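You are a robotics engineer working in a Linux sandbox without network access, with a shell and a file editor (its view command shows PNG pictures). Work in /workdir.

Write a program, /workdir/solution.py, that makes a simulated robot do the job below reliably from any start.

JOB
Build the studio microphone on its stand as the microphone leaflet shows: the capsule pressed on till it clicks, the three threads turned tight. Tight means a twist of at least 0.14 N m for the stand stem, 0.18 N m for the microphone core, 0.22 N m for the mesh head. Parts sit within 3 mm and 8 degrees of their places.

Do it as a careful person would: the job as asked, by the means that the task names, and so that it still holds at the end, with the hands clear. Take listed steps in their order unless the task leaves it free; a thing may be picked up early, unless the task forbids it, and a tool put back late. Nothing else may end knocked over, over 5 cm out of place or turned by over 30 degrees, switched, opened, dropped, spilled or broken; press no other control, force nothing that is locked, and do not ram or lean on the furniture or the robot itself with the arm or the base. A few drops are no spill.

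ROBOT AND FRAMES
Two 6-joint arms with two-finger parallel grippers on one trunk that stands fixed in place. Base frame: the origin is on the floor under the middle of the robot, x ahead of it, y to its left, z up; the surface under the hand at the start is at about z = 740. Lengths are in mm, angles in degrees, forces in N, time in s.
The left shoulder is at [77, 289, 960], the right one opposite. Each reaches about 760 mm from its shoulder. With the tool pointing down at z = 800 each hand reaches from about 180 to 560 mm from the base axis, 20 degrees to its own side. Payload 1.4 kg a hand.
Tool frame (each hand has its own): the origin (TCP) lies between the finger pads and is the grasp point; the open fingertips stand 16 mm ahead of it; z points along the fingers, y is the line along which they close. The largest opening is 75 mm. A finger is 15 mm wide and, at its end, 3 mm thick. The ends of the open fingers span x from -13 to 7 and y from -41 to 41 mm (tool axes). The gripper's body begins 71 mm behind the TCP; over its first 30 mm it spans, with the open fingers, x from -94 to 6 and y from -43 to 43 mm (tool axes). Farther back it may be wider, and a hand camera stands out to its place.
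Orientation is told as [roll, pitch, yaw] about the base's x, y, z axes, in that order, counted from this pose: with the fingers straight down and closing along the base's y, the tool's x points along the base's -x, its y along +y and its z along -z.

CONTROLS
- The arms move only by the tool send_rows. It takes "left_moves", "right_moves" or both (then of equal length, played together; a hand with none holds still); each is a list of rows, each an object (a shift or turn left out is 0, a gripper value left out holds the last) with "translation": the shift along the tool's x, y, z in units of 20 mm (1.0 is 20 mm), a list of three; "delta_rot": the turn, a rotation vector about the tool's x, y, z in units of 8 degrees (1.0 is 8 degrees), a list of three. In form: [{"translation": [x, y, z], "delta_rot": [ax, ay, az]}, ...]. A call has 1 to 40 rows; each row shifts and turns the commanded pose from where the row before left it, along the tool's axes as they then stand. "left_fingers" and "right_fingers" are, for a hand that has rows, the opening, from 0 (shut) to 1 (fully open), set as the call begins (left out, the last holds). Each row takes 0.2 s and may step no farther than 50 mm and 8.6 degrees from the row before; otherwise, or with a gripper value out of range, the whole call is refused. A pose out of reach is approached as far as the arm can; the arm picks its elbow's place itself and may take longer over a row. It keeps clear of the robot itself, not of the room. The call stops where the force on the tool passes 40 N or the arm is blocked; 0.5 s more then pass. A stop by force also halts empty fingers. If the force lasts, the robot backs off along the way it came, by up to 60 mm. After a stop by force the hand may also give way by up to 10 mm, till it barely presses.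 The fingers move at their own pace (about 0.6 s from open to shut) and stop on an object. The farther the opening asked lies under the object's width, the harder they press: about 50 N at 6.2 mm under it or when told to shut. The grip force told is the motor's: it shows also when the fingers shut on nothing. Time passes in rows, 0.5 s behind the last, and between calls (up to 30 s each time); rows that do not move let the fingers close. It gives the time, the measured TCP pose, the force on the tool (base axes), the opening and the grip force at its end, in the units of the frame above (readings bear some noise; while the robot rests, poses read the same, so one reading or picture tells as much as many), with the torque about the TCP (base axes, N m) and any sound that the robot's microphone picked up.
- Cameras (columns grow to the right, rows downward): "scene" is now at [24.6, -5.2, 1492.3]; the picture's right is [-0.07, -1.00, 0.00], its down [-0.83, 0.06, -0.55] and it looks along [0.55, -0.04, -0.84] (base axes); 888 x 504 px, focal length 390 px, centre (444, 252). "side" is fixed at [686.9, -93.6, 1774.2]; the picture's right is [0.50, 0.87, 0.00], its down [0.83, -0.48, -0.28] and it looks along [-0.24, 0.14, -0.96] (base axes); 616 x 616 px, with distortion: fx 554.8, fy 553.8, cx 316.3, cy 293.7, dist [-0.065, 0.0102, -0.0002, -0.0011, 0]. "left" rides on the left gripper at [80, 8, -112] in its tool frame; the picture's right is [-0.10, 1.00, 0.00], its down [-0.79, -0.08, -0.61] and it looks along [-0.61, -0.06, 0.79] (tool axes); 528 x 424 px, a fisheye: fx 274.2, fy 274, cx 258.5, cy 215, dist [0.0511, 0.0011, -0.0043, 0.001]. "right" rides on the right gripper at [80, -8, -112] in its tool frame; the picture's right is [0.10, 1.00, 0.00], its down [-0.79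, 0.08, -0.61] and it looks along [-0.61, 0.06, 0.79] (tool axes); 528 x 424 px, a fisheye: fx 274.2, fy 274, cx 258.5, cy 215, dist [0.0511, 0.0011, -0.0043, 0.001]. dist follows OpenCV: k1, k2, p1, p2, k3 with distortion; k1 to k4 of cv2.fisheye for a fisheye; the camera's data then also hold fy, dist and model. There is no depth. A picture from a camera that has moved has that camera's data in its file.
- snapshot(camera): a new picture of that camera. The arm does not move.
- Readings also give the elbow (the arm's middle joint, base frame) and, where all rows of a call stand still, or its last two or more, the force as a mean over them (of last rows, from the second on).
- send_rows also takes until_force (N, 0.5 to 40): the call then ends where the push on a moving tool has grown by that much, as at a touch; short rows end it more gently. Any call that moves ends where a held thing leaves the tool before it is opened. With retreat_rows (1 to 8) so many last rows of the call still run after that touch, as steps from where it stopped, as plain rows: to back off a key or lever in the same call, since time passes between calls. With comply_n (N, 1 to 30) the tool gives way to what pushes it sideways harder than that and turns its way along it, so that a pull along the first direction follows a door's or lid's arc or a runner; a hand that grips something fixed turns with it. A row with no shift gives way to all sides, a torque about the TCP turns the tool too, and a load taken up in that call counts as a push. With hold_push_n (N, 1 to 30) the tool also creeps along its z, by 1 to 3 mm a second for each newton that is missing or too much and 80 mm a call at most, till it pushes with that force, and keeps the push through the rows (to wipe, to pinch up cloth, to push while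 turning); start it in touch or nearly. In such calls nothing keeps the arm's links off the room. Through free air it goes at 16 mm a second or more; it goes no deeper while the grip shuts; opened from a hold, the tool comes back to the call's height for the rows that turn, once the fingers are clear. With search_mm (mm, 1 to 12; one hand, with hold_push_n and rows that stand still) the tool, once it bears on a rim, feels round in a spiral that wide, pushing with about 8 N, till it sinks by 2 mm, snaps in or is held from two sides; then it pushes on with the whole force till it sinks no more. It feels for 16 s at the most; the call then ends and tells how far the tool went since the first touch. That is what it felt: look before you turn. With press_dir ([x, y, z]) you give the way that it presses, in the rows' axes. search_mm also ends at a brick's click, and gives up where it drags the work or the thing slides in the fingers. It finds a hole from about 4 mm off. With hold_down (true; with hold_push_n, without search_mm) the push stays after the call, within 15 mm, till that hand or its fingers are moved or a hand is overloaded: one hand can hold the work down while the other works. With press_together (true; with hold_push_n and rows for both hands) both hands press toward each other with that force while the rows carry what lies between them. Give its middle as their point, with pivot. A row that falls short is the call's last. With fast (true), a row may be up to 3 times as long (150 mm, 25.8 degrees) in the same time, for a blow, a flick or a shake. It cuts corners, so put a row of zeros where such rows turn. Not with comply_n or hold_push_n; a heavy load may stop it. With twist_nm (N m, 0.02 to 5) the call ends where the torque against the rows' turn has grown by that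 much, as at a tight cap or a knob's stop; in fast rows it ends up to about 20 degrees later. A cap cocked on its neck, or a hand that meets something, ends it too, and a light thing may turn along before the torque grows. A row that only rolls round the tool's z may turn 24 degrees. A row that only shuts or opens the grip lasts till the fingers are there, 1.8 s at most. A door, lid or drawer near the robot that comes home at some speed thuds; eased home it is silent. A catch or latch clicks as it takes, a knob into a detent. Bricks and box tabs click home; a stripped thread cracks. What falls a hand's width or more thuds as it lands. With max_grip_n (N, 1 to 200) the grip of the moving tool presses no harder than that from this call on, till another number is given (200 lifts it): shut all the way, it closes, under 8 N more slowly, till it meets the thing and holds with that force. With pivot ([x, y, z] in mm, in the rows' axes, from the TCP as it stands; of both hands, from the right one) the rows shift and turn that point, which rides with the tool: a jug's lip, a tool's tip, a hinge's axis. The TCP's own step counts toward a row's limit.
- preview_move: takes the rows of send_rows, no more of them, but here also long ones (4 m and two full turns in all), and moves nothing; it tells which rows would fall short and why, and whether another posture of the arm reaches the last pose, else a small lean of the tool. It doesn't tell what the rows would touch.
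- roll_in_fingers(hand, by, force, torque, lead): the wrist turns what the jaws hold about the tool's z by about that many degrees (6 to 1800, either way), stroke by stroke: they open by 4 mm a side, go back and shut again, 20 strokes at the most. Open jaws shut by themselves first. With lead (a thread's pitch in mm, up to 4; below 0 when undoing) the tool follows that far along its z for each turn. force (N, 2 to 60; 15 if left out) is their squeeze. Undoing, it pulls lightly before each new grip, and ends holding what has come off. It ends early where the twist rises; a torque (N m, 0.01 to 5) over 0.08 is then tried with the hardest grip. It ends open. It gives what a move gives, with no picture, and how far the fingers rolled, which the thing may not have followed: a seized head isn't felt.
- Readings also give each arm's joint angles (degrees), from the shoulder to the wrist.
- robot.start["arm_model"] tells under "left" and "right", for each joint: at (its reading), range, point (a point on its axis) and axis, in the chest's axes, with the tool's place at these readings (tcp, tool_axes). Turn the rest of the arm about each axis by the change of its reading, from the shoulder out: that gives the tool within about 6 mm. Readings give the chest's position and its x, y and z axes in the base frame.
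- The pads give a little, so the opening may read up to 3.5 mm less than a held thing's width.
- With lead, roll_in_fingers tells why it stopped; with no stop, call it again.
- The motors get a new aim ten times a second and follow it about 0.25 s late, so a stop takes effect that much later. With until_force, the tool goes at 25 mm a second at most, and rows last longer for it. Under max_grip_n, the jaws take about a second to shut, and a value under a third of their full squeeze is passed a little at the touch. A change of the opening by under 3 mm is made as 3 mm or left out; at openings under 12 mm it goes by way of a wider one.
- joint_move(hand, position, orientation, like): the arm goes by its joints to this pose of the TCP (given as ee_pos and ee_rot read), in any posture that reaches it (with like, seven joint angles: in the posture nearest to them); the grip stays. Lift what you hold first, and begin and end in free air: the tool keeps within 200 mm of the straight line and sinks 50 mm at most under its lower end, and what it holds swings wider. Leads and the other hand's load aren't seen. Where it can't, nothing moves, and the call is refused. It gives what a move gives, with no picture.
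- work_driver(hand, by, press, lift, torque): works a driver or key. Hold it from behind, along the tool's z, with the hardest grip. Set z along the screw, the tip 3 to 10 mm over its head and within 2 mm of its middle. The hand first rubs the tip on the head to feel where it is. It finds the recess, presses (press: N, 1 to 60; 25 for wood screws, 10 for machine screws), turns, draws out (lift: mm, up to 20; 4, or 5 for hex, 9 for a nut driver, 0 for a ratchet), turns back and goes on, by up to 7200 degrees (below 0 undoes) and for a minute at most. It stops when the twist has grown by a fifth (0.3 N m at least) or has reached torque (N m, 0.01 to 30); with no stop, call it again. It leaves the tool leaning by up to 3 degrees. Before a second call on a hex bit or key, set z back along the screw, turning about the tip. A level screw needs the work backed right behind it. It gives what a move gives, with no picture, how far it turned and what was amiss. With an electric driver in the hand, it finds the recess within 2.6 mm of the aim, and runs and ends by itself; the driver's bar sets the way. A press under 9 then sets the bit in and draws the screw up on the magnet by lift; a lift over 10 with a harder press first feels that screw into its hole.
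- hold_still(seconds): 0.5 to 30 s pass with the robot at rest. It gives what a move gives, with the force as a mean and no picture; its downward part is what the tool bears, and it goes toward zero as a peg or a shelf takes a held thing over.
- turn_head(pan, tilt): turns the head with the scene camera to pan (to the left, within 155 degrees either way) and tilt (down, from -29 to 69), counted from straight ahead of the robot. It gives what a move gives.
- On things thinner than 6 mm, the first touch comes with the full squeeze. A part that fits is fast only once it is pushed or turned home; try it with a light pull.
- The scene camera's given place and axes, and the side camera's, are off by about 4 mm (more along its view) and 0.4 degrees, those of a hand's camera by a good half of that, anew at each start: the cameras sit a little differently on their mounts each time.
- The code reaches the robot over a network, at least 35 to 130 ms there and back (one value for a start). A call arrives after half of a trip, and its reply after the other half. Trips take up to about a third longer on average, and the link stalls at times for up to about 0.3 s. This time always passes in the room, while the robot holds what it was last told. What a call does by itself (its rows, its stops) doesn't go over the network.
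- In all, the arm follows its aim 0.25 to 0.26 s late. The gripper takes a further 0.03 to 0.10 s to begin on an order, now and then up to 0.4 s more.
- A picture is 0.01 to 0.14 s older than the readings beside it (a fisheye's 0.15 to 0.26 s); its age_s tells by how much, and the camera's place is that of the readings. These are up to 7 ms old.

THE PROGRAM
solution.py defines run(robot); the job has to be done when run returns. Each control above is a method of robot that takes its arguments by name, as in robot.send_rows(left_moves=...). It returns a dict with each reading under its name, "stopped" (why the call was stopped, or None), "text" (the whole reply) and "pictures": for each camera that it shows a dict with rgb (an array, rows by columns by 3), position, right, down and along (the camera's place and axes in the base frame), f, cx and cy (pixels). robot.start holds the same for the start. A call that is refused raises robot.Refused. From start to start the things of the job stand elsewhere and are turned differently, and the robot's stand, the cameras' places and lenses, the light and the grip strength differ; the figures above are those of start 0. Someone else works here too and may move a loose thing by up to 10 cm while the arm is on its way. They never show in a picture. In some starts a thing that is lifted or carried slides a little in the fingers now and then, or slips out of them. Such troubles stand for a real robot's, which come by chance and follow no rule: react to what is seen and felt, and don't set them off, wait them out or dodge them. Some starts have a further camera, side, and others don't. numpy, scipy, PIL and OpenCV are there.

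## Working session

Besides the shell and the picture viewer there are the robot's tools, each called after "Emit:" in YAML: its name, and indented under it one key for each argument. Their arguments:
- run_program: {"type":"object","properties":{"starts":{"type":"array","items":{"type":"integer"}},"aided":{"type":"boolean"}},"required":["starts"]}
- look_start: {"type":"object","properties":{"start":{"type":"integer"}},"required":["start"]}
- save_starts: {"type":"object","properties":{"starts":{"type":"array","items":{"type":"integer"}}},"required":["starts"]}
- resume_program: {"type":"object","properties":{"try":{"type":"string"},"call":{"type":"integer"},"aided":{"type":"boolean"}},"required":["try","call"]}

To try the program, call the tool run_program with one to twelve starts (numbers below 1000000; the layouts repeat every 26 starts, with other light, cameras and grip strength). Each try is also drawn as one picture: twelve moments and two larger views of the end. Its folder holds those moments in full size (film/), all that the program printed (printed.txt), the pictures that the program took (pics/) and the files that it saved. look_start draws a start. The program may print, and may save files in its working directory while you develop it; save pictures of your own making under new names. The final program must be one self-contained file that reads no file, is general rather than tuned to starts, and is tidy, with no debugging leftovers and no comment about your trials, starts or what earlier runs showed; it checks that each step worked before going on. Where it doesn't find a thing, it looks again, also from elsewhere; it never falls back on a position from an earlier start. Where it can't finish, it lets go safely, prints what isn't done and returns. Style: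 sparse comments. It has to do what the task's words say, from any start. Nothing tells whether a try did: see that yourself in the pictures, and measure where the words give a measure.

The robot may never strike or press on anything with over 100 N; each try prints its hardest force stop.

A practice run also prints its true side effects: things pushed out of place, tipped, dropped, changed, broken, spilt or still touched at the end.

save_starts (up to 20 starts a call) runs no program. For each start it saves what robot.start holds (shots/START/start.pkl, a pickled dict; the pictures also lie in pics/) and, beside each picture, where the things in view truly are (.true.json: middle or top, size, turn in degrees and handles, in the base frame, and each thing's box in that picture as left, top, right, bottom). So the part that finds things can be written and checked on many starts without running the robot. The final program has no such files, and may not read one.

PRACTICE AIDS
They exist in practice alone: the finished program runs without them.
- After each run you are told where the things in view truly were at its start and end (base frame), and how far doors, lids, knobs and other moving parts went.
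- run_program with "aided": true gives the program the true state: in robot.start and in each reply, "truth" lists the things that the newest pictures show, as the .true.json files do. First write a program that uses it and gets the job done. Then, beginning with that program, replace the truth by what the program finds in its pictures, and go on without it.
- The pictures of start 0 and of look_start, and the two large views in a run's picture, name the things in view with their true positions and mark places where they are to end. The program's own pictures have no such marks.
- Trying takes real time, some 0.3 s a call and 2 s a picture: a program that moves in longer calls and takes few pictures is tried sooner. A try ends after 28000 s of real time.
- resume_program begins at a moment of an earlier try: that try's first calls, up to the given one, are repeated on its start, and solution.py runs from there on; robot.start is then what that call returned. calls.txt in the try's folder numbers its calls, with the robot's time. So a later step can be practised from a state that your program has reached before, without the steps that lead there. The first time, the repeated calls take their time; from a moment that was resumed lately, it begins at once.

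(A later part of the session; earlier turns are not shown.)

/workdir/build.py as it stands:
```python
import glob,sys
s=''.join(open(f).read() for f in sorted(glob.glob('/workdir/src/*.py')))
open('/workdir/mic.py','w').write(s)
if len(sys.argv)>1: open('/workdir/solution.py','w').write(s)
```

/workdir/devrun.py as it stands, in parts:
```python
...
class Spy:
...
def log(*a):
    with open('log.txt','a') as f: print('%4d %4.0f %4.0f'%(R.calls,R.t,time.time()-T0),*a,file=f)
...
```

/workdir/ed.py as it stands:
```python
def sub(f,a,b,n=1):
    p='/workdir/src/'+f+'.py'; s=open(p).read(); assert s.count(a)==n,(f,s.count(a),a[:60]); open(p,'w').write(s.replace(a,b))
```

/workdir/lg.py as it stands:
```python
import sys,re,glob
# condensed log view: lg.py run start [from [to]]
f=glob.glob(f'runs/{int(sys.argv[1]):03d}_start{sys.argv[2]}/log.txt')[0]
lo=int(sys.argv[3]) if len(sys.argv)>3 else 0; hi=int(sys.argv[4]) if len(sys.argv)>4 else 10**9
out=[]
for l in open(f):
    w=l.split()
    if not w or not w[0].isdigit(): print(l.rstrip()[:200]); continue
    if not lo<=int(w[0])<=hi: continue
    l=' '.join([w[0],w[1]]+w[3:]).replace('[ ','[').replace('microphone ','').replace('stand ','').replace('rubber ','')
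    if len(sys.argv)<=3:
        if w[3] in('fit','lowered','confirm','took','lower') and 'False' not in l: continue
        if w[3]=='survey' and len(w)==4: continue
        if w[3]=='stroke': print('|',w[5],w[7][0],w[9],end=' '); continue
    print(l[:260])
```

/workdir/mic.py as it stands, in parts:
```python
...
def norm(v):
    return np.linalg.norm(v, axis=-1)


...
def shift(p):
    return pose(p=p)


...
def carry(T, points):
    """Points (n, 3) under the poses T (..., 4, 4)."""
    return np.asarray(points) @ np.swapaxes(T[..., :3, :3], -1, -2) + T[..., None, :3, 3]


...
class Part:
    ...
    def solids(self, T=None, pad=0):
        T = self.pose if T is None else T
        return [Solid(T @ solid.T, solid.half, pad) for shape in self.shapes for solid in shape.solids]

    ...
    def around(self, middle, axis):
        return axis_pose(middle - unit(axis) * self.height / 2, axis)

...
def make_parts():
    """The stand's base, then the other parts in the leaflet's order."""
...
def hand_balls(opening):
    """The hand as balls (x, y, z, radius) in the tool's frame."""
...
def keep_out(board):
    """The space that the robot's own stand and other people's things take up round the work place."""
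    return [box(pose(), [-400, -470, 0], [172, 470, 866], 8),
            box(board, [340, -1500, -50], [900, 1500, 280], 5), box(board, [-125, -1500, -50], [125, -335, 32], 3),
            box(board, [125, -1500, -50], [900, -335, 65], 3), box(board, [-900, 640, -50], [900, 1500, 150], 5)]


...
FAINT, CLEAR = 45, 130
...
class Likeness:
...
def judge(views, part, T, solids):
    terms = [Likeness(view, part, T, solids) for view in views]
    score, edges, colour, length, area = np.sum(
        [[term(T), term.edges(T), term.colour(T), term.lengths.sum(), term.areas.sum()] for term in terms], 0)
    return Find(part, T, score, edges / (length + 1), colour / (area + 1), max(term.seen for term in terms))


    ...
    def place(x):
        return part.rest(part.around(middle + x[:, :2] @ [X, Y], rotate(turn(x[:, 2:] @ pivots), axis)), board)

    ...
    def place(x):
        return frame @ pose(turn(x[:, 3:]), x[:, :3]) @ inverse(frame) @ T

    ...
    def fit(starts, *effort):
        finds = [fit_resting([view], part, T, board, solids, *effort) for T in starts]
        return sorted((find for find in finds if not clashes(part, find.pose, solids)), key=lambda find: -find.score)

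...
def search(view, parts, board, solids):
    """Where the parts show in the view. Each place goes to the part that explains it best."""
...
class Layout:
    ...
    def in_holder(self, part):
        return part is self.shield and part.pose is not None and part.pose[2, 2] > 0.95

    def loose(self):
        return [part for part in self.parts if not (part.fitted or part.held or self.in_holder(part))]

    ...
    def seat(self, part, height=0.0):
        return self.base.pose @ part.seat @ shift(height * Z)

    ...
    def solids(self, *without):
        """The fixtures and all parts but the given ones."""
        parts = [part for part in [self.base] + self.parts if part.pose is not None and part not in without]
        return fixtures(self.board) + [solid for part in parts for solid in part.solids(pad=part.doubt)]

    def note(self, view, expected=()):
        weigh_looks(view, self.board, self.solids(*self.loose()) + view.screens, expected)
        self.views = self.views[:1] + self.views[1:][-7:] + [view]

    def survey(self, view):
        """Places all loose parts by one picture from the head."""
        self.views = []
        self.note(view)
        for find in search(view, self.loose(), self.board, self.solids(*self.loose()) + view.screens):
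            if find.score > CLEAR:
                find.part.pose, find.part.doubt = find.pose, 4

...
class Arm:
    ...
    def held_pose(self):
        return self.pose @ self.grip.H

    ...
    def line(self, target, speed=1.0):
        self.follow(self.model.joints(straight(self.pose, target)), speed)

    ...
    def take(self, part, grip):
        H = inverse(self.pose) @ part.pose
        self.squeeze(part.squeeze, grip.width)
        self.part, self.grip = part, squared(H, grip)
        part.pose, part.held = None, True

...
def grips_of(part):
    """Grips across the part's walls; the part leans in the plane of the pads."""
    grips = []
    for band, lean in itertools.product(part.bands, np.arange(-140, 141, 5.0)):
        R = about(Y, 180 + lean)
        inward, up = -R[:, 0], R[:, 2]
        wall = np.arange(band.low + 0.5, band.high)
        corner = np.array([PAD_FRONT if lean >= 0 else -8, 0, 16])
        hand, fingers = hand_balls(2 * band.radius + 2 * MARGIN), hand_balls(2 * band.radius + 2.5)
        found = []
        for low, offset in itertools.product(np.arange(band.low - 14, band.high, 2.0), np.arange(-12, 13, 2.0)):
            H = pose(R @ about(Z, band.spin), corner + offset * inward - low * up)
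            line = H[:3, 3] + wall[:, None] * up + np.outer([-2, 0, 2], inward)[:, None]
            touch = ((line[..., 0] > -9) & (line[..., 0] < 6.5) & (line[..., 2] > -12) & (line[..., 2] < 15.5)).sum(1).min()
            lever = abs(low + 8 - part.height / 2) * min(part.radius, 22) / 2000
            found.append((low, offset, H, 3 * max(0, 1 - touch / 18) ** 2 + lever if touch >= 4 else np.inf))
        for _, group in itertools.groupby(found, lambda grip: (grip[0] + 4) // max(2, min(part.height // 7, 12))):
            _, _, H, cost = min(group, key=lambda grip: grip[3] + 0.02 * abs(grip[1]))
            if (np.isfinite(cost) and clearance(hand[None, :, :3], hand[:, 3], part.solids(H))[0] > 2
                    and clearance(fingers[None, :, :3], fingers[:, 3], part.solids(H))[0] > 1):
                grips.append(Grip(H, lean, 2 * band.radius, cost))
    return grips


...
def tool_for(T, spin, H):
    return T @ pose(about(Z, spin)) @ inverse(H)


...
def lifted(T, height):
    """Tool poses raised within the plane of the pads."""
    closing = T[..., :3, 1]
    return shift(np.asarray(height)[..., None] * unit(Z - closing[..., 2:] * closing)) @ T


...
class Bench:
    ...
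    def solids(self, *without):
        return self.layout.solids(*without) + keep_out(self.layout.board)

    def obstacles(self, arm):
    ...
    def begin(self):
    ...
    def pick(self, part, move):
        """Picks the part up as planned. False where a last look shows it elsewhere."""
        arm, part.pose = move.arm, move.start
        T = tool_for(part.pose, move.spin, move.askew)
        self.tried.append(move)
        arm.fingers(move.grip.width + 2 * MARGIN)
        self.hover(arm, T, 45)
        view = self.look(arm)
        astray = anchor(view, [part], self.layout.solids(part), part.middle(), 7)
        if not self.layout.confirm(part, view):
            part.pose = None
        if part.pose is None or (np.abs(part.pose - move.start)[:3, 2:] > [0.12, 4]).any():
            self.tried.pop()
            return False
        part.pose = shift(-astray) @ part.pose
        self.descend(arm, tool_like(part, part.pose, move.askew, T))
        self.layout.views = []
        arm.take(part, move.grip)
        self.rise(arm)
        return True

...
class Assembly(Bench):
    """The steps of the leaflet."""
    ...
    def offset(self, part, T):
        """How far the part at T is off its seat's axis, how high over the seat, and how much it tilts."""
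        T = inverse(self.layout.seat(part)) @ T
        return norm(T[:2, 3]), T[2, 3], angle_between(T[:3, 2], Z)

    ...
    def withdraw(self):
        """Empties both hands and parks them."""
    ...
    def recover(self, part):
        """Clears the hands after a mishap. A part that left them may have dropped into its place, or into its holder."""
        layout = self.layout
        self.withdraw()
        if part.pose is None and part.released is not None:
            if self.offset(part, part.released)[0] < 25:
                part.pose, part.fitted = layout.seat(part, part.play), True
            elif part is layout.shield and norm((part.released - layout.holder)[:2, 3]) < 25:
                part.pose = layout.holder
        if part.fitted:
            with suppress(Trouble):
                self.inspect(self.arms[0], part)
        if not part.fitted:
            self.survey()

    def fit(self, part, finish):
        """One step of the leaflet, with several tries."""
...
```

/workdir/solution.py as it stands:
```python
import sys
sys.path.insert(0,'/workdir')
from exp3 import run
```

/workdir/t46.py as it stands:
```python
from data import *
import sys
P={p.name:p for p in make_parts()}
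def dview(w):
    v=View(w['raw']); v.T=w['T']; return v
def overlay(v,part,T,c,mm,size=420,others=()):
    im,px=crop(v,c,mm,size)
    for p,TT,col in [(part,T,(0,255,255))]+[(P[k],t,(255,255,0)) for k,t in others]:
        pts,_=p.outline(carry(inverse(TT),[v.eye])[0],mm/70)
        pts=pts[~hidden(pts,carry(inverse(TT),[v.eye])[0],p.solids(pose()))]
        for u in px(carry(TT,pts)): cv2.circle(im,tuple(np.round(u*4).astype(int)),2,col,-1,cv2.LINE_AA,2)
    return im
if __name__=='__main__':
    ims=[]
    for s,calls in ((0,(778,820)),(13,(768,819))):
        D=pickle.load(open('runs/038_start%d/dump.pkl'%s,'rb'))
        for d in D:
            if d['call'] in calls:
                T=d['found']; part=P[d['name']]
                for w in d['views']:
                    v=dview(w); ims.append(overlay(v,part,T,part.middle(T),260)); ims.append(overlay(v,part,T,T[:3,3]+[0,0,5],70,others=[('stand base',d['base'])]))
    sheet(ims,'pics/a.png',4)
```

```bash
cd /workdir; python3 - <<'E'
from ed import sub
sub('30_parts','''# A stretch of wall to grip, with the turn about the part's axis that sets it square to the pads.
Band = namedtuple("Band", "radius low high spin", defaults=[0])''','''# A stretch of wall to grip, the turn about the part's axis that sets it square to the pads, and how far
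# past that axis the fingertips may go.
Band = namedtuple("Band", "radius low high spin depth", defaults=[0, 12])''')
sub('30_parts','for r, low, high, _ in self.bands]','for r, low, high, *_ in self.bands]')
sub('30_parts','for r, low, high, _ in self.bands:','for r, low, high, *_ in self.bands:')
sub('30_parts','''(-54, 0, 14), entry=16, bands=[Band(4 if spin % 180 else 7, 40, 92, spin) for spin in range(0, 360, 90)])]''','''(-54, 0, 14), entry=16,
             bands=[Band(4 if spin % 180 else 7, 40, 92, spin) for spin in range(0, 360, 90)] + [Band(7, 60, 112, depth=2)])]''')
sub('50_grasp','np.arange(-12, 13, 2.0)):','np.arange(-12.0, band.depth + 1, 2)):')
sub('50_grasp','np.outer([-2, 0, 2], inward)[:, None]','np.outer(np.minimum([-2, 0, 2], band.depth - 3), inward)[:, None]')
E
python3 build.py; python3 - <<'E'
from mic import *
p=make_parts()[-1]
np.set_printoptions(precision=1,suppress=True)
T=p.around(np.array([0,0,3.5]),X)
for g in grips_of(p):
    if g.width==14 and 40<=g.lean<=140 and g.lean%10==0 and g.H[1,1]>0:
        tool=tool_for(T,0,g.H); b=hand_balls(27); low=(carry(tool,b[:,:3])[:,2]-b[:,3]).min()
        if low>0: print(g.lean,g.H[:3,3],'%.2f low %.1f'%(g.cost,low))
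E
cat > exp3.py <<'E'
import devrun,mic
from devrun import *
def run(robot):
    devrun.R=R=Spy(robot); J=Assembly(R)
    n=int(os.getcwd().split('start')[-1]); state={'done':False}
    rise=Assembly.rise; hover=Assembly.hover
    def drop(arm):
        state['done']=True; log('DROP at',arm.held_pose[:3,3])
        part,arm.part=arm.part,None
        arm.run([arm.command]*10,40); arm.part=part
        arm.run([arm.command]*6,0)
    def my_rise(j,arm,h=45):
        if arm.part is j.layout.shield and not state['done']:
            rise(j,arm,h)
            if n%4==1: arm.line(shift([-40,60,0])@arm.pose,.5)
            if n%4==2: arm.line(shift([-70,90,20])@arm.pose,.5)
            if n%4==3: arm.line(shift([-12,5,0])@arm.pose,.5)
            drop(arm)
        else: rise(j,arm,h)
    Assembly.rise=my_rise
    try:
        J.begin(); J.layout.views=J.layout.views
        J.fit(J.layout.shield,J.seat_down); J.withdraw()
    except Exception: log(traceback.format_exc()); print(traceback.format_exc()[-200:])
E
```

```text
(no output)
```

Emit:
run_program:
  starts: [4,9,6,15]
  aided: true

```text
start 4: the program ran to its end; ended at 240 s after 107 calls; force stops 0; side effects: none; picture: runs/049_start4/film.png
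truly, at the start (base frame, mm): rubber damper middle [330.0, 138.0, 754.0], turned -80.0 degrees; microphone sleeve middle [414.0, 209.0, 776.0], turned -97.0 degrees; trim ring middle [349.0, -77.0, 756.0], turned 156.0 degrees; pop shield middle [542.0, -210.0, 852.0], turned -90.0 degrees; stand stem middle [455.0, 153.0, 764.0], turned -92.0 degrees; microphone core middle [621.0, 298.0, 766.0], turned 2.0 degrees; microphone capsule middle [399.0, -157.0, 762.0], turned -107.0 degrees; mesh head middle [488.0, -82.0, 775.0], turned 95.0 degrees; microphone stand base middle [480.0, 30.0, 768.0], turned -90.0 degrees; microphone work board middle [470.0, 30.0, 754.0], turned -90.0 degrees; folded orange t-shirt middle [463.0, -410.0, 771.0], turned -89.0 degrees; folded orange t-shirt middle [473.0, -406.0, 750.0], turned -91.0 degrees
truly, at the end (base frame, mm): rubber damper middle [330.0, 138.0, 754.0], turned -80.0 degrees; microphone sleeve middle [414.0, 209.0, 776.0], turned -97.0 degrees; trim ring middle [349.0, -77.0, 756.0], turned 155.0 degrees; pop shield middle [428.0, 30.0, 866.0], turned -90.0 degrees; stand stem middle [455.0, 153.0, 764.0], turned -92.0 degrees; microphone core middle [621.0, 298.0, 766.0], turned 2.0 degrees; microphone capsule middle [399.0, -157.0, 762.0], turned -107.0 degrees; mesh head middle [488.0, -82.0, 775.0], turned 95.0 degrees; folded orange t-shirt middle [463.0, -410.0, 771.0], turned -89.0 degrees; folded orange t-shirt middle [473.0, -406.0, 750.0], turned -91.0 degrees; earplug case middle [480.0, -695.0, 749.0], turned -2.0 degrees
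Trouble with the pop shield: the pop shield slipped in the fingers.

start 9: the program ran to its end; ended at 170 s after 73 calls; force stops 0; side effects: none; picture: runs/049_start9/film.png
truly, at the start (base frame, mm): rubber damper middle [431.0, 344.0, 757.0], turned 2.0 degrees; microphone sleeve middle [403.0, 181.0, 776.0], turned 84.0 degrees; trim ring middle [399.0, 8.0, 756.0], turned 44.0 degrees; pop shield middle [592.0, -160.0, 852.0], turned -90.0 degrees; stand stem middle [605.0, 393.0, 764.0], turned -176.0 degrees; microphone core middle [497.0, 378.0, 771.0], turned 175.0 degrees; microphone capsule middle [465.0, -84.0, 762.0], turned 39.0 degrees; mesh head middle [651.0, 192.0, 775.0], turned -177.0 degrees; microphone stand base middle [530.0, 80.0, 768.0], turned -90.0 degrees; microphone work board middle [520.0, 80.0, 754.0], turned -90.0 degrees
truly, at the end (base frame, mm): rubber damper middle [431.0, 344.0, 757.0], turned 2.0 degrees; microphone sleeve middle [403.0, 181.0, 776.0], turned 84.0 degrees; trim ring middle [399.0, 8.0, 756.0], turned 44.0 degrees; pop shield middle [597.0, -103.0, 756.0], turned -89.0 degrees; stand stem middle [605.0, 393.0, 764.0], turned -176.0 degrees; microphone core middle [497.0, 378.0, 771.0], turned 175.0 degrees; microphone capsule middle [465.0, -84.0, 762.0], turned 39.0 degrees; mesh head middle [651.0, 192.0, 775.0], turned -177.0 degrees; folded orange t-shirt middle [513.0, -360.0, 771.0], turned -89.0 degrees; folded orange t-shirt middle [523.0, -356.0, 750.0], turned -91.0 degrees; microphone stand base middle [530.0, 80.0, 768.0], turned -90.0 degrees; microphone work board middle [520.0, 80.0, 754.0], turned -90.0 degrees; orange t-shirt middle [765.0, -406.0,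 778.0], its own corners (two of the hem, then the upper outer ends) [[753.0, -425.0, 745.0], [762.0, -373.0, 746.0], [736.0, -317.0, 745.0], [826.0, -455.0, 745.0]], the middle of its top edge [758.0, -380.0, 813.0], 18% lying open; card tray middle [765.0, -395.0, 762.0], turned -90.0 degrees
Trouble with the pop shield: the pop shield slipped in the fingers.
Trouble with the pop shield: no grip on the pop shield leads to its place.
Trouble with the pop shield: no grip on the pop shield leads to its place.
Trouble with the pop shield: no grip on the pop shield leads to its place.
Trouble with the pop shield: no grip on the pop shield leads to its place.
Trouble with the pop shield: no grip on the pop shield leads to its place.
rkdir/devrun.py", line 35, in g
    r=f(*a,**k)
  File "/workdir/mic.py", line 2183, in fit
    raise Trouble("the %s could not be fitted" % part.name)
mic.Trouble: the pop shield could not be fitted

start 6: the program ran to its end; ended at 1154 s after 469 calls; force stops 0; side effects: band pile was pushed out of place; picture: runs/049_start6/film.png
truly, at the start (base frame, mm): rubber damper middle [497.0, 349.0, 753.0], turned -62.0 degrees; microphone sleeve middle [363.0, 290.0, 776.0], turned 0.0 degrees; trim ring middle [444.0, -242.0, 756.0], turned 157.0 degrees; pop shield middle [492.0, -210.0, 852.0], turned -90.0 degrees; stand stem middle [434.0, 253.0, 764.0], turned -90.0 degrees; microphone core middle [541.0, 205.0, 771.0], turned 80.0 degrees; microphone capsule middle [515.0, -136.0, 762.0], turned -27.0 degrees; mesh head middle [549.0, 7.0, 775.0], turned -93.0 degrees; microphone stand base middle [430.0, 30.0, 768.0], turned -90.0 degrees; microphone work board middle [420.0, 30.0, 754.0], turned -90.0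 degrees
truly, at the end (base frame, mm): rubber damper middle [503.0, 339.0, 745.0], turned -52.0 degrees; microphone sleeve middle [376.0, 223.0, 776.0], turned -21.0 degrees; trim ring middle [278.0, -308.0, 756.0], turned 138.0 degrees; pop shield middle [320.0, -291.0, 852.0], turned -110.0 degrees; stand stem middle [438.0, 192.0, 764.0], turned 72.0 degrees; microphone core middle [509.0, 74.0, 771.0], turned -77.0 degrees; microphone capsule middle [377.0, -230.0, 762.0], turned -46.0 degrees; mesh head middle [454.0, -103.0, 775.0], turned -110.0 degrees; folded orange t-shirt middle [426.0, -458.0, 771.0], turned -74.0 degrees; folded orange t-shirt middle [437.0, -449.0, 750.0], turned -76.0 degrees; earplug case middle [430.0, -695.0, 749.0], turned -2.0 degrees; yellow block middle [465.0, 758.0, 752.0], turned -86.0 degrees; orange t-shirt middle [665.0, -456.0, 778.0], its own corners (two of the hem, then the upper outer ends) [[653.0, -475.0, 745.0], [662.0, -423.0, 746.0], [636.0, -367.0, 745.0], [726.0, -505.0, 745.0]], the middle of its top edge [658.0, -430.0, 813.0], 18% lying open
Trouble with the pop shield: a move of the right hand fell short (stopped in row 7 (right hand): the held thing left the tool; the commanded pose is now the measured one).
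Trouble with the pop shield: the pop shield is not to be found.
Trouble with the pop shield: the pop shield is not to be found.
Trouble with the pop shield: the pop shield is not to be found.
Trouble with the pop shield: the pop shield is not to be found.
Trouble with the pop shield: the pop shield is not to be found.
rkdir/devrun.py", line 35, in g
    r=f(*a,**k)
  File "/workdir/mic.py", line 2183, in fit
    raise Trouble("the %s could not be fitted" % part.name)
mic.Trouble: the pop shield could not be fitted

start 15: the program ran to its end; ended at 302 s after 122 calls; force stops 0; side effects: none; picture: runs/049_start15/film.png
truly, at the start (base frame, mm): rubber damper middle [341.0, 101.0, 757.0], turned -59.0 degrees; microphone sleeve middle [644.0, 248.0, 761.0], turned -84.0 degrees; trim ring middle [329.0, -87.0, 754.0], turned -101.0 degrees; pop shield middle [542.0, -160.0, 852.0], turned -90.0 degrees; stand stem middle [460.0, 219.0, 764.0], turned 60.0 degrees; microphone core middle [320.0, 311.0, 766.0], turned -171.0 degrees; microphone capsule middle [589.0, -65.0, 762.0], turned -99.0 degrees; mesh head middle [473.0, -93.0, 775.0], turned 126.0 degrees; microphone stand base middle [480.0, 80.0, 768.0], turned -90.0 degrees; microphone work board middle [470.0, 80.0, 754.0], turned -90.0 degrees; folded orange t-shirt middle [463.0, -360.0, 771.0], turned -89.0 degrees; folded orange t-shirt middle [473.0, -356.0, 750.0], turned -91.0 degrees; earplug case middle [480.0, -645.0, 749.0], turned -2.0 degrees
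truly, at the end (base frame, mm): rubber damper middle [341.0, 101.0, 757.0], turned -59.0 degrees; microphone sleeve middle [644.0, 248.0, 761.0], turned -84.0 degrees; trim ring middle [329.0, -87.0, 754.0], turned -101.0 degrees; pop shield middle [553.0, -159.0, 771.0], turned -91.0 degrees; stand stem middle [460.0, 219.0, 764.0], turned 60.0 degrees; microphone core middle [322.0, 312.0, 766.0], turned -177.0 degrees; microphone capsule middle [589.0, -65.0, 762.0], turned -99.0 degrees; mesh head middle [473.0, -93.0, 775.0], turned 126.0 degrees; folded orange t-shirt middle [463.0, -360.0, 771.0], turned -89.0 degrees; folded orange t-shirt middle [473.0, -356.0, 750.0], turned -91.0 degrees; orange t-shirt middle [715.0, -406.0, 778.0], its own corners (two of the hem, then the upper outer ends) [[703.0, -425.0, 745.0], [712.0, -373.0, 746.0], [686.0, -317.0, 745.0], [776.0, -455.0, 745.0]], the middle of its top edge [708.0, -380.0, 813.0], 18% lying open; card tray middle [715.0, -395.0, 762.0], turned -90.0 degrees; microphone stand base middle [480.0, 80.0, 768.0], turned -90.0 degrees; microphone work board middle [470.0, 80.0, 754.0], turned -90.0 degrees; earplug case middle [480.0, -645.0, 749.0], turned -2.0 degrees
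Trouble with the pop shield: the pop shield slipped in the fingers.
Trouble with the pop shield: no grip on the pop shield leads to its place.
Trouble with the pop shield: no grip on the pop shield leads to its place.
Trouble with the pop shield: no grip on the pop shield leads to its place.
Trouble with the pop shield: no grip on the pop shield leads to its place.
Trouble with the pop shield: no grip on the pop shield leads to its place.
rkdir/devrun.py", line 35, in g
    r=f(*a,**k)
  File "/workdir/mic.py", line 2183, in fit
    raise Trouble("the %s could not be fitted" % part.name)
mic.Trouble: the pop shield could not be fitted
```

```bash
cd /workdir; python3 lg.py 049 6 | cut -c1-260 | head -50; for s in 4 9 15; do echo; python3 lg.py 049 $s | cut -c1-220 | head -24; done
```

```text
5 4 survey stem:None
17 33 seek stem err [-0.8 -1. 0.2] 1deg
19 46 plan pop shield right lean 65 w 14 [91.2 0. 53.1] cost 0.0 spin 0 askew 0 None
27 65 !! None stopped in row 7 (right hand): the held thing left the tool; the commanded pose is now the measured one
28 67 TROUBLE a move of the right hand fell short (stopped in row 7 (right hand): the held thing left the tool; the commanded pose is now the measured one) < halt run follow rise pick fetch
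28 67 PRINT Trouble with the pop shield: a move of the right hand fell short (stopped in row 7 (right hand): the held thing left the tool; the commanded pose is now the measured one).
28 67 withdraw
36 78 survey shield:err [93.9 -42.1 -99.4] 94deg
38 87 confirm pop shield False e0.02 c-2.05 s-519 err [93.9 -42.3 -99.4] 94deg TRUE [492. -210. 852.] y-90 t1
41 92 survey shield:err [94.3 -42.6 -99.3] 94deg
62 134 MOVED trim ring [444.0, -242.0, 756.0] [383.0, -238.0, 756.0]
62 134 MOVED core [541.0, 205.0, 771.0] [527.0, 191.0, 771.0]
62 134 MOVED capsule [515.0, -136.0, 762.0] [461.0, -141.0, 762.0]
62 134 MOVED mesh head [549.0, 7.0, 775.0] [510.0, -3.0, 775.0]
62 134 MOVED base [430.0, 30.0, 768.0] [396.0, 33.0, 768.0]
65 138 seek pop shield None
66 138 survey stem:err [-28. 1.3 0.2] 8deg damper:err [-39.4 -0.4 6.7] 1deg core:err [-33.8 3.8 0.7] 26deg sleeve:err [-33.5 2. -0. ] 0deg ring:err [-28.9 1.4 0.5] 0deg capsule:err [-29.2 3.2 -0.2] 0deg head:err [-40.1 3.6 13.2] 9deg shield:err [27. -26.2 -73.
68 159 confirm pop shield False e0.05 c-1.59 s-311 err [27. -26.2 -73.5] 105deg TRUE [428. -212. 852.] y-97 t2
71 163 survey stem:err [-28. 1.3 0.2] 8deg damper:err [-39.4 -0.5 6.8] 1deg core:err [-33.6 3.9 0.7] 26deg sleeve:err [-33.5 1.9 -0. ] 0deg ring:err [-28.9 1.5 0.5] 0deg capsule:err [-29.2 3.2 -0.2] 0deg head:err [-39.9 3.6 13.2] 8deg shield:err [34.4 -32.5 -8
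92 206 MOVED trim ring [383.0, -238.0, 756.0] [366.0, -239.0, 756.0]
92 206 MOVED capsule [461.0, -141.0, 762.0] [447.0, -143.0, 762.0]
92 206 MOVED mesh head [510.0, -3.0, 775.0] [499.0, -8.0, 775.0]
95 211 seek pop shield None
96 211 survey stem:err [-35. 4.3 0.2] 10deg damper:err [-49.3 -2.4 9.8] 1deg core:err [-41.7 3.4 0.6] 26deg sleeve:err [-41. 1.9 -0. ] 0deg ring:err [-37.7 2.4 0.5] 0deg capsule:err [-37.5 2.5 -0.2] 0deg head:err [-48.1 4. 14.8] 7deg shield:err [8.5 -22.9 -67.
120 271 seek pop shield None
120 271 TROUBLE the pop shield is not to be found < find fetch put_on fit
120 271 PRINT Trouble with the pop shield: the pop shield is not to be found.
120 271 withdraw
123 287 survey stem:err [-35. 4.3 0.2] 10deg damper:err [-49.2 -1.7 9.2] 1deg core:err [-41.7 3.3 0.6] 25deg sleeve:err [-41. 1.9 -0. ] 0deg ring:err [-37.7 2.5 0.5] 0deg capsule:err [-37. 2.4 -0.2] 0deg head:err [-47.8 4. 14.6] 6deg shield:err [18.5 -28.9 -76
125 296 confirm pop shield False e0.13 c-1.93 s-448 err [18.5 -28.9 -76.1] 102deg TRUE [409. -214. 852.] y-99 t1
128 301 survey stem:err [-35. 4.3 0.2] 10deg damper:err [-49.1 -1.7 9.1] 1deg core:err [-41.6 3.4 0.6] 26deg sleeve:err [-40.9 2.6 -0. ] 0deg ring:err [-37.7 2.4 0.5] 0deg capsule:err [-37.6 2.5 -0.2] 0deg head:err [-48. 4.1 14.8] 6deg shield:err [18.1 -28.9 -
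152 350 seek pop shield None
153 350 survey stem:err [-35. 4.3 0.2] 10deg damper:err [-48.7 -1.8 8.9] 2deg core:err [-42.1 3.3 1.1] 26deg sleeve:err [-40.9 2.4 -0. ] 0deg ring:err [-37.7 2.4 0.5] 0deg capsule:err [-36.9 2.4 -0.2] 0deg head:err [-48.1 4. 14.5] 3deg shield:err [18.1 -28.9 -
174 408 MOVED sleeve [364.0, 301.0, 776.0] [376.0, 297.0, 776.0]
174 408 MOVED trim ring [366.0, -239.0, 756.0] [284.0, -235.0, 756.0]
174 408 MOVED stem [426.0, 250.0, 764.0] [429.0, 238.0, 764.0]
174 408 MOVED core [524.0, 185.0, 771.0] [513.0, 154.0, 771.0]
174 408 MOVED capsule [447.0, -143.0, 762.0] [379.0, -155.0, 762.0]
174 408 MOVED mesh head [499.0, -8.0, 775.0] [456.0, -30.0, 775.0]
174 408 MOVED base [388.0, 33.0, 768.0] [352.0, 28.0, 768.0]
177 413 seek pop shield None
178 413 survey stem:err [-74. 11.3 0.2] 20deg damper:err [-88.8 -9.1 14.9] 11deg core:err [-75.8 -1.3 0.9] 25deg sleeve:err [-76.8 -1.1 -0. ] 0deg ring:err [-74.6 -3. 6.4] 20deg capsule:err [-72.7 -3.5 -0.2] 0deg head:err [-83.1 -1.5 15.3] 5deg shield:err [-36
180 439 confirm pop shield False e0.06 c-1.86 s-417 err [-36.4 -29.9 -56.9] 113deg TRUE [329. -218. 852.] y-110 t2
183 443 survey stem:err [-74. 11.3 0.2] 20deg damper:err [-88.8 -9.1 15. ] 11deg core:err [-76.3 -1.3 1.4] 25deg sleeve:err [-77.5 -1.6 -0. ] 0deg ring:err [-74.4 -2.8 5.7] 18deg capsule:err [-72.5 -3.4 -0.2] 0deg head:err [-83.3 -1.5 16.1] 7deg shield:err [-3
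206 489 MOVED sleeve [376.0, 297.0, 776.0] [372.0, 255.0, 776.0]
206 489 MOVED trim ring [284.0, -235.0, 756.0] [289.0, -277.0, 756.0]
206 489 MOVED stem [429.0, 238.0, 764.0] [432.0, 214.0, 764.0]
206 489 MOVED core [513.0, 154.0, 771.0] [513.0, 121.0, 771.0]
206 489 MOVED capsule [379.0, -155.0, 762.0] [384.0, -197.0, 762.0]
206 489 MOVED mesh head [456.0, -30.0, 775.0] [458.0, -69.0, 775.0]

5 4 survey stem:None
17 33 seek stem err [-0.4 -1.4 0.2] 1deg
19 46 plan pop shield right lean 65 w 14 [91.2 0. 53.1] cost 0.0 spin 0 askew 0 None
27 65 DROP at [536.3 -202. 791.4]
29 71 TROUBLE the pop shield slipped in the fingers < run pick fetch put_on fit
29 71 PRINT Trouble with the pop shield: the pop shield slipped in the fingers.
29 71 withdraw
39 92 plan pop shield right lean 80 w 14 [97.9 0. 30. ] cost 0.2 spin 0 askew 0 None
65 153 felt pop shield 1 [-1.4 0.8 -3.8] w 13.2
80 178 reach left pop shield lean 60 [75.5 0. 53.3] 14
99 222 DONE pop shield TRUE [2. 0. 0.5] y-90 t1 real 280
99 222 withdraw

5 4 survey stem:None core:err [-10.4 -3.6 3.3] 20deg
17 32 seek stem err [-6.5 -0.6 -0.1] 8deg
19 44 plan pop shield right lean 65 w 14 [91.2 0. 53.1] cost 0.0 spin 0 askew 0 None
29 68 DROP at [498. -103.5 762.3]
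31 74 TROUBLE the pop shield slipped in the fingers < run pick fetch put_on fit
31 74 PRINT Trouble with the pop shield: the pop shield slipped in the fingers.
31 74 withdraw
39 85 survey core:err [-10.6 -3.8 2.3] 18deg
41 96 TROUBLE no grip on the pop shield leads to its place < plan_move fetch put_on fit
41 96 PRINT Trouble with the pop shield: no grip on the pop shield leads to its place.
41 96 withdraw
47 105 survey core:err [-10.7 -3.9 2.7] 18deg
49 114 TROUBLE no grip on the pop shield leads to its place < plan_move fetch put_on fit
49 114 PRINT Trouble with the pop shield: no grip on the pop shield leads to its place.
49 114 withdraw
55 123 survey core:err [-10.5 -4.1 2.5] 18deg
57 133 TROUBLE no grip on the pop shield leads to its place < plan_move fetch put_on fit
57 133 PRINT Trouble with the pop shield: no grip on the pop shield leads to its place.
57 133 withdraw
63 142 survey core:err [-10.5 -4. 2.6] 18deg
65 151 TROUBLE no grip on the pop shield leads to its place < plan_move fetch put_on fit
65 151 PRINT Trouble with the pop shield: no grip on the pop shield leads to its place.
65 151 withdraw
71 160 survey core:err [-10.8 -4.7 3.3] 19deg

5 3 survey stem:None capsule:None
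17 32 seek stem err [-0.5 -0.1 0.4] 1deg
17 32 seek capsule err [1.6 0.3 0.2] 2deg
19 52 plan pop shield right lean 65 w 14 [91.2 0. 53.1] cost 0.0 spin 0 askew 0 None
29 76 DROP at [483.2 -156. 763.6]
31 82 TROUBLE the pop shield slipped in the fingers < run pick fetch put_on fit
31 82 PRINT Trouble with the pop shield: the pop shield slipped in the fingers.
31 82 withdraw
39 93 survey shield:err [-20.8 833.7 -27. ] 34deg
41 103 confirm pop shield False e0.02 c-2.11 s-536 err [-20.8 833.7 -27. ] 34deg TRUE [553. -159. 771.] y-91 t106
44 107 survey stem:err [-132.1 107. 1.4] 20deg core:err [260.5 369.2 -2.6] 86deg
46 116 TROUBLE no grip on the pop shield leads to its place < plan_move fetch put_on fit
46 116 PRINT Trouble with the pop shield: no grip on the pop shield leads to its place.
46 116 withdraw
52 125 survey stem:err [-131.9 107.1 1.4] 20deg shield:err [-31.2 827.5 -20.1] 36deg
54 134 confirm pop shield False e0.02 c-2.11 s-557 err [-31.2 827.5 -20.1] 36deg TRUE [553. -159. 771.] y-91 t106
57 139 survey stem:err [-132.3 107.7 1.6] 20deg core:err [257. 366.5 -2.3] 88deg
59 148 TROUBLE no grip on the pop shield leads to its place < plan_move fetch put_on fit
59 148 PRINT Trouble with the pop shield: no grip on the pop shield leads to its place.
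59 148 withdraw
65 157 survey stem:err [-132.3 107.5 1.6] 20deg shield:err [-25.7 831.7 -22.4] 35deg
67 166 confirm pop shield False e0.02 c-2.11 s-529 err [-25.7 831.7 -22.4] 35deg TRUE [553. -159. 771.] y-91 t106
70 170 survey stem:err [-132.3 107.5 1.6] 20deg shield:err [-34. 825.2 -17.9] 36deg
94 220 seek pop shield err [0.9 -0.4 -0.4] 0deg
```

View /workdir/runs/049_start6/film.png

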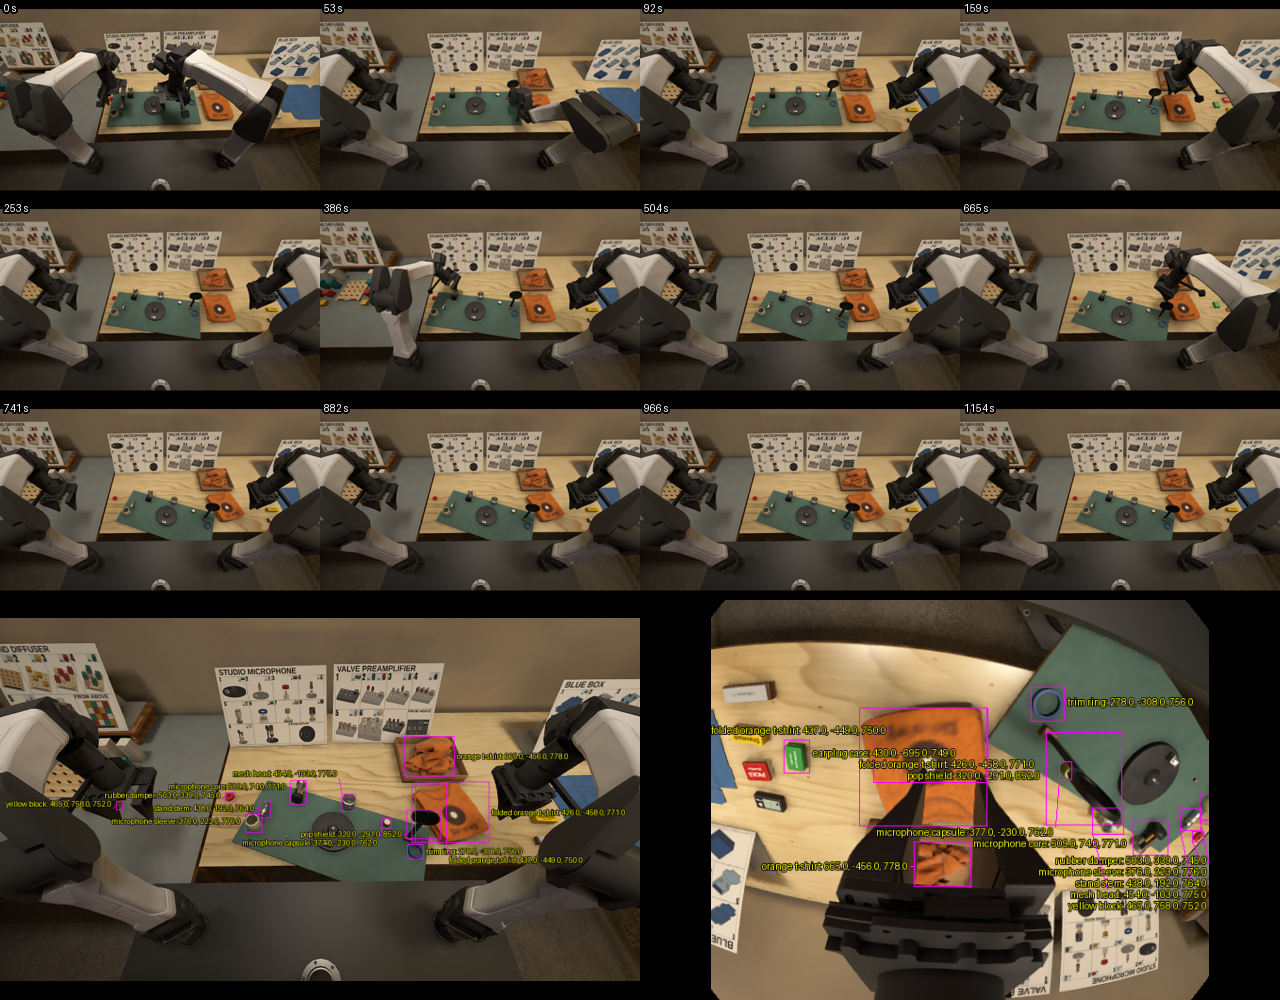

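```bash
cd /workdir
python3 - <<'E'
from ed import sub
sub('30_parts','defaults=[0, 12])','defaults=[0, np.inf])')
sub('30_parts','Band(7, 60, 112, depth=2)','Band(7, 60, 112, depth=2.8)')
sub('50_grasp','np.arange(-12.0, band.depth + 1, 2)):','np.arange(-12, 13, 2.0)):')
sub('50_grasp','np.outer(np.minimum([-2, 0, 2], band.depth - 3), inward)[:, None]','np.outer(np.maximum([-2, 0, 2], 4 - band.depth), inward)[:, None]')
sub('50_grasp','''            found.append((low, offset, H, 3 * max(0, 1 - touch / 18) ** 2 + lever if touch >= 4 else np.inf))''','''            fit = touch >= 4 and offset + past < band.depth
            found.append((low, offset, H, 3 * max(0, 1 - touch / 18) ** 2 + lever if fit else np.inf))''')
sub('50_grasp','''        found = []
        for low''','''        past, found = ((corner - hand[:, :3]) @ inward + hand[:, 3]).max(), []
        for low''')
sub('60_bench','''        arm.take(part, move.grip)
        self.rise(arm)''','''        in_holder = self.layout.in_holder(part)
        arm.take(part, move.grip)
        if in_holder:
            arm.line(lifted(arm.pose, 25), 0.3)
        self.rise(arm)''')
sub('60_bench','''        return self.layout.solids(*without) + keep_out(self.layout.board)
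''','''        """What the hands keep clear of. Till the shield is seen elsewhere, it may still stand in its holder."""
        layout, shield = self.layout, self.layout.shield
        lost = shield in layout.loose() and (shield.pose is None or shield.doubt > 2)
        return layout.solids(*without) + keep_out(layout.board) + shield.solids(layout.holder, 2) * lost
''')
sub('37_sight','''        self.note(view)
        for find in search(''','''        self.note(view)
        if self.shield in self.loose() and judge([view], self.shield, self.holder, []).score > CLEAR:
            self.shield.pose, self.shield.doubt = self.holder, 2
        for find in search(''')
sub('70_steps','''        """Clears the hands after a mishap. A part that left them may have dropped into its place, or into its holder."""
        layout = self.layout
        self.withdraw()
        if part.pose is None and part.released is not None:
            if self.offset(part, part.released)[0] < 25:
                part.pose, part.fitted = layout.seat(part, part.play), True
            elif part is layout.shield and norm((part.released - layout.holder)[:2, 3]) < 25:
                part.pose = layout.holder
''','''        """Clears the hands after a mishap. A part that left them may have dropped into its place."""
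        self.withdraw()
        if part.pose is None and part.released is not None and self.offset(part, part.released)[0] < 25:
            part.pose, part.fitted = self.layout.seat(part, part.play), True
''')
E
python3 build.py; python3 - <<'E'
from mic import *
p=make_parts()[-1]
np.set_printoptions(precision=1,suppress=True)
T=p.around(np.array([0,0,3.5]),X)
for g in grips_of(p):
    if g.width==14 and 40<=g.lean<=140 and g.H[1,1]>0:
        tool=tool_for(T,0,g.H); b=hand_balls(27); low=(carry(tool,b[:,:3])[:,2]-b[:,3]).min()
        if low>0 and g.H[0,3]>70: print(g.lean,g.H[:3,3],'%.2f low %.1f'%(g.cost,low),end=' | ')
E
cat t51.py | head -40; ls runs/049_start6/pics | head -20
```

```text
55.0 [77.3  0.  72.5] 0.94 low 1.3 | 55.0 [78.9  0.  73.7] 0.93 low 1.3 | 60.0 [71.5  0.  60.2] 1.27 low 2.3 | 60.0 [81.9  0.  66.2] 1.14 low 2.3 | 60.0 [83.7  0.  67.2] 1.13 low 2.3 | 65.0 [76.   0.  52.6] 0.90 low 1.4 | 65.0 [86.9  0.  57.7] 0.77 low 1.4 | 65.0 [88.7  0.  58.5] 0.76 low 1.4 | 70.0 [78.9  0.  46.4] 1.27 low 2.5 | 70.0 [90.2  0.  50.5] 1.14 low 2.5 | 70.0 [92.1  0.  51.2] 1.13 low 2.5 | 75.0 [70.2  0.  35. ] 0.73 low 1.7 | 75.0 [81.8  0.  38.1] 0.60 low 1.7 | 75.0 [93.4  0.  41.2] 0.47 low 1.7 | 75.0 [95.3  0.  41.7] 0.46 low 1.7 | 80.0 [72.   0.  27.5] 0.36 low 0.9 | 80.0 [83.8  0.  29.5] 0.23 low 0.9 | 80.0 [95.6  0.  31.6] 0.10 low 0.9 | 80.0 [97.6  0.  32. ] 0.09 low 0.9 | 80.0 [109.4   0.   34.1] 1.26 low 0.9 | 85.0 [72.7  0.  21.8] 0.36 low 2.0 | 85.0 [84.7  0.  22.8] 0.23 low 2.0 | 85.0 [96.7  0.  23.8] 0.10 low 2.0 | 85.0 [98.6  0.  24. ] 0.09 low 2.0 | 85.0 [110.6   0.   25.1] 1.26 low 2.0 | 90.0 [73.  0. 16.] 0.36 low 3.2 | 90.0 [85.  0. 16.] 0.23 low 3.2 | 90.0 [97.  0. 16.] 0.10 low 3.2 | 90.0 [99.  0. 16.] 0.09 low 3.2 | 90.0 [111.   0.  16.] 1.26 low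 3.2 | 95.0 [72.6  0.   8.3] 0.32 low 1.3 | 95.0 [84.5  0.   7.2] 0.19 low 1.3 | 95.0 [96.5  0.   6.2] 0.05 low 1.3 | 95.0 [98.5  0.   6. ] 0.04 low 1.3 | 95.0 [110.6   0.    6.9] 1.06 low 3.3 | 100.0 [71.7  0.   2.6] 0.36 low 1.5 | 100.0 [83.5  0.   0.5] 0.23 low 1.5 | 100.0 [95.3  0.  -1.6] 0.10 low 1.5 | 100.0 [97.3  0.  -1.9] 0.09 low 1.5 | 100.0 [109.1   0.   -4. ] 1.06 low 1.5 | 105.0 [70.2  0.  -3. ] 0.87 low 1.6 | 105.0 [81.8  0.  -6.1] 0.74 low 1.6 | 105.0 [93.4  0.  -9.2] 0.61 low 1.6 | 105.0 [95.3  0.  -9.7] 0.60 low 1.6 | 105.0 [106.9   0.  -12.8] 1.06 low 1.6 | 110.0 [ 79.6   0.  -12.6] 1.07 low 1.7 | 110.0 [ 90.9   0.  -16.7] 0.94 low 1.7 | 110.0 [ 92.8   0.  -17.3] 0.93 low 1.7 | 110.0 [104.    0.  -21.4] 1.06 low 1.7 | 115.0 [ 76.8   0.  -18.8] 1.27 low 1.8 | 115.0 [ 87.7   0.  -23.8] 1.14 low 1.8 | 115.0 [ 89.5   0.  -24.7] 1.13 low 1.8 | 115.0 [100.4   0.  -29.8] 1.26 low 1.8 | 120.0 [ 73.5   0.  -24.7] 1.48 low 1.8 | 120.0 [ 83.9   0.  -30.7] 1.35 low 1.8 | 120.0 [ 85.7   0.  -31.7] 1.34 low 1.8 | 120.0 [ 96.1   0.  -37.7] 1.47 low 1.8 | 125.0 [ 79.6   0.  -37.3] 1.35 low 1.9 | 125.0 [ 81.2   0.  -38.4] 1.34 low 1.9 | 125.0 [ 91.    0.  -45.3] 1.47 low 1.9 | 130.0 [ 74.7   0.  -43.4] 1.58 low 1.9 | 130.0 [ 76.2   0.  -44.7] 1.57 low 1.9 | 130.0 [ 85.4   0.  -52.4] 1.70 low 1.9 | 135.0 [ 70.6   0.  -50.5] 1.82 low 2.0 | 135.0 [ 79.1   0.  -59. ] 1.95 low 2.0 | 140.0 [ 72.3   0.  -65. ] 1.70 low 2.0 | from t46 import *
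import glob,multiprocessing as mp,mic
names=list(P)
def load(d,exp=()):
    vs=[]
    for w in d['views']:
        v=View(w['raw']); v.T=w['T']; v.white=w['white']; v.covered=(np.unpackbits(w['covered'])[:v.green.size].reshape(v.green.shape)*255).astype(np.uint8)
        weigh_looks(v,d['board'],[],exp); vs.append(v)
    return vs
def err(d,T):
    part=P[d['name']]; t=d['truth'].get(NAMES[part.name]); b=d['truth'][NAMES['stand base']]
    return part.middle(T)-d['base'][:3,3]-(np.array(t['centre'])-[*b['centre'][:2],752]), angle_between(T[:3,2],Z)-t['tilt']
def one(f):
    out=[]
    for d in pickle.load(open(f,'rb')):
        if len(d['views'])<2: continue
        part=P[d['name']]; i=names.index(d['name'])
        below=[s for n,T in d['stack'].items() if n!=part.name for s in P[n].solids(d['base']@P[n].seat)]
        far=SLIPS if d['held'] else combinations([0],[0],np.arange(-1,part.over+3),TILTS,TILTS,[0])
        vs=load(d,part.solids(d['T']))
        fd=fit_free(vs,part,d['T'],d['side'],below,d['spread'],far)
        out.append((f[5:].split('/')[0],d['call'],part.name,d['held'],True,fd.edges,fd.colour,err(d,d['found']),err(d,fd.pose)))
        if not d['held'] and i+1<len(names):
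            nx=P[names[i+1]]; T=d['base']@nx.seat; vs=load(d,nx.solids(T)); below+=part.solids(d['base']@part.seat)
            fd=fit_free(vs,nx,T,X,below,np.array([.7,.7,3,2,2,0]),combinations([0],[0],np.arange(-1,nx.over+3),TILTS,TILTS,[0]))
            out.append((f[5:].split('/')[0],d['call'],nx.name,False,False,fd.edges,fd.colour,(inverse(T)@fd.pose)[2,3],None))
    return out
if __name__=='__main__':
    with mp.Pool(2) as Q: R=sum(Q.map(one,sorted(glob.glob('runs/043_start*/dump.pkl')),1),[])
    pickle.dump(R,open('t51.pkl','wb'))
    for n in names[1:]:
        for held in (True,False):
            r=[x for x in R if x[2]==n and x[3]==held and x[4]]
            if not r: continue
            a,b=(np.array([np.r_[x[k][0],x[k][1]] for x in r]) for k in (7,8))
            print(n[-7:],'held' if held else 'stand',len(r),'old med|e|',np.median(abs(a),0),'max',abs(a).max(0),'new',np.median(abs(b),0),'max',abs(b).max(0),'min e %.2f c %.2f'%(min(x[5] for x in r),min(x[6] for x in r)))
        print('   absent',' '.join('%.2f/%.1f/%.0f'%x[5:8] for x in R if x[2]==n and not x[4]))
000_left.json
000_left.png
000_right.json
000_right.png
000_scene.json
000_scene.png
000_side.json
000_side.png
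004_scene.json
004_scene.png
005_scene.json
005_scene.png
008_left.json
008_left.png
010_left.json
010_left.png
015_right.json
015_right.png
018_right.json
018_right.png
```

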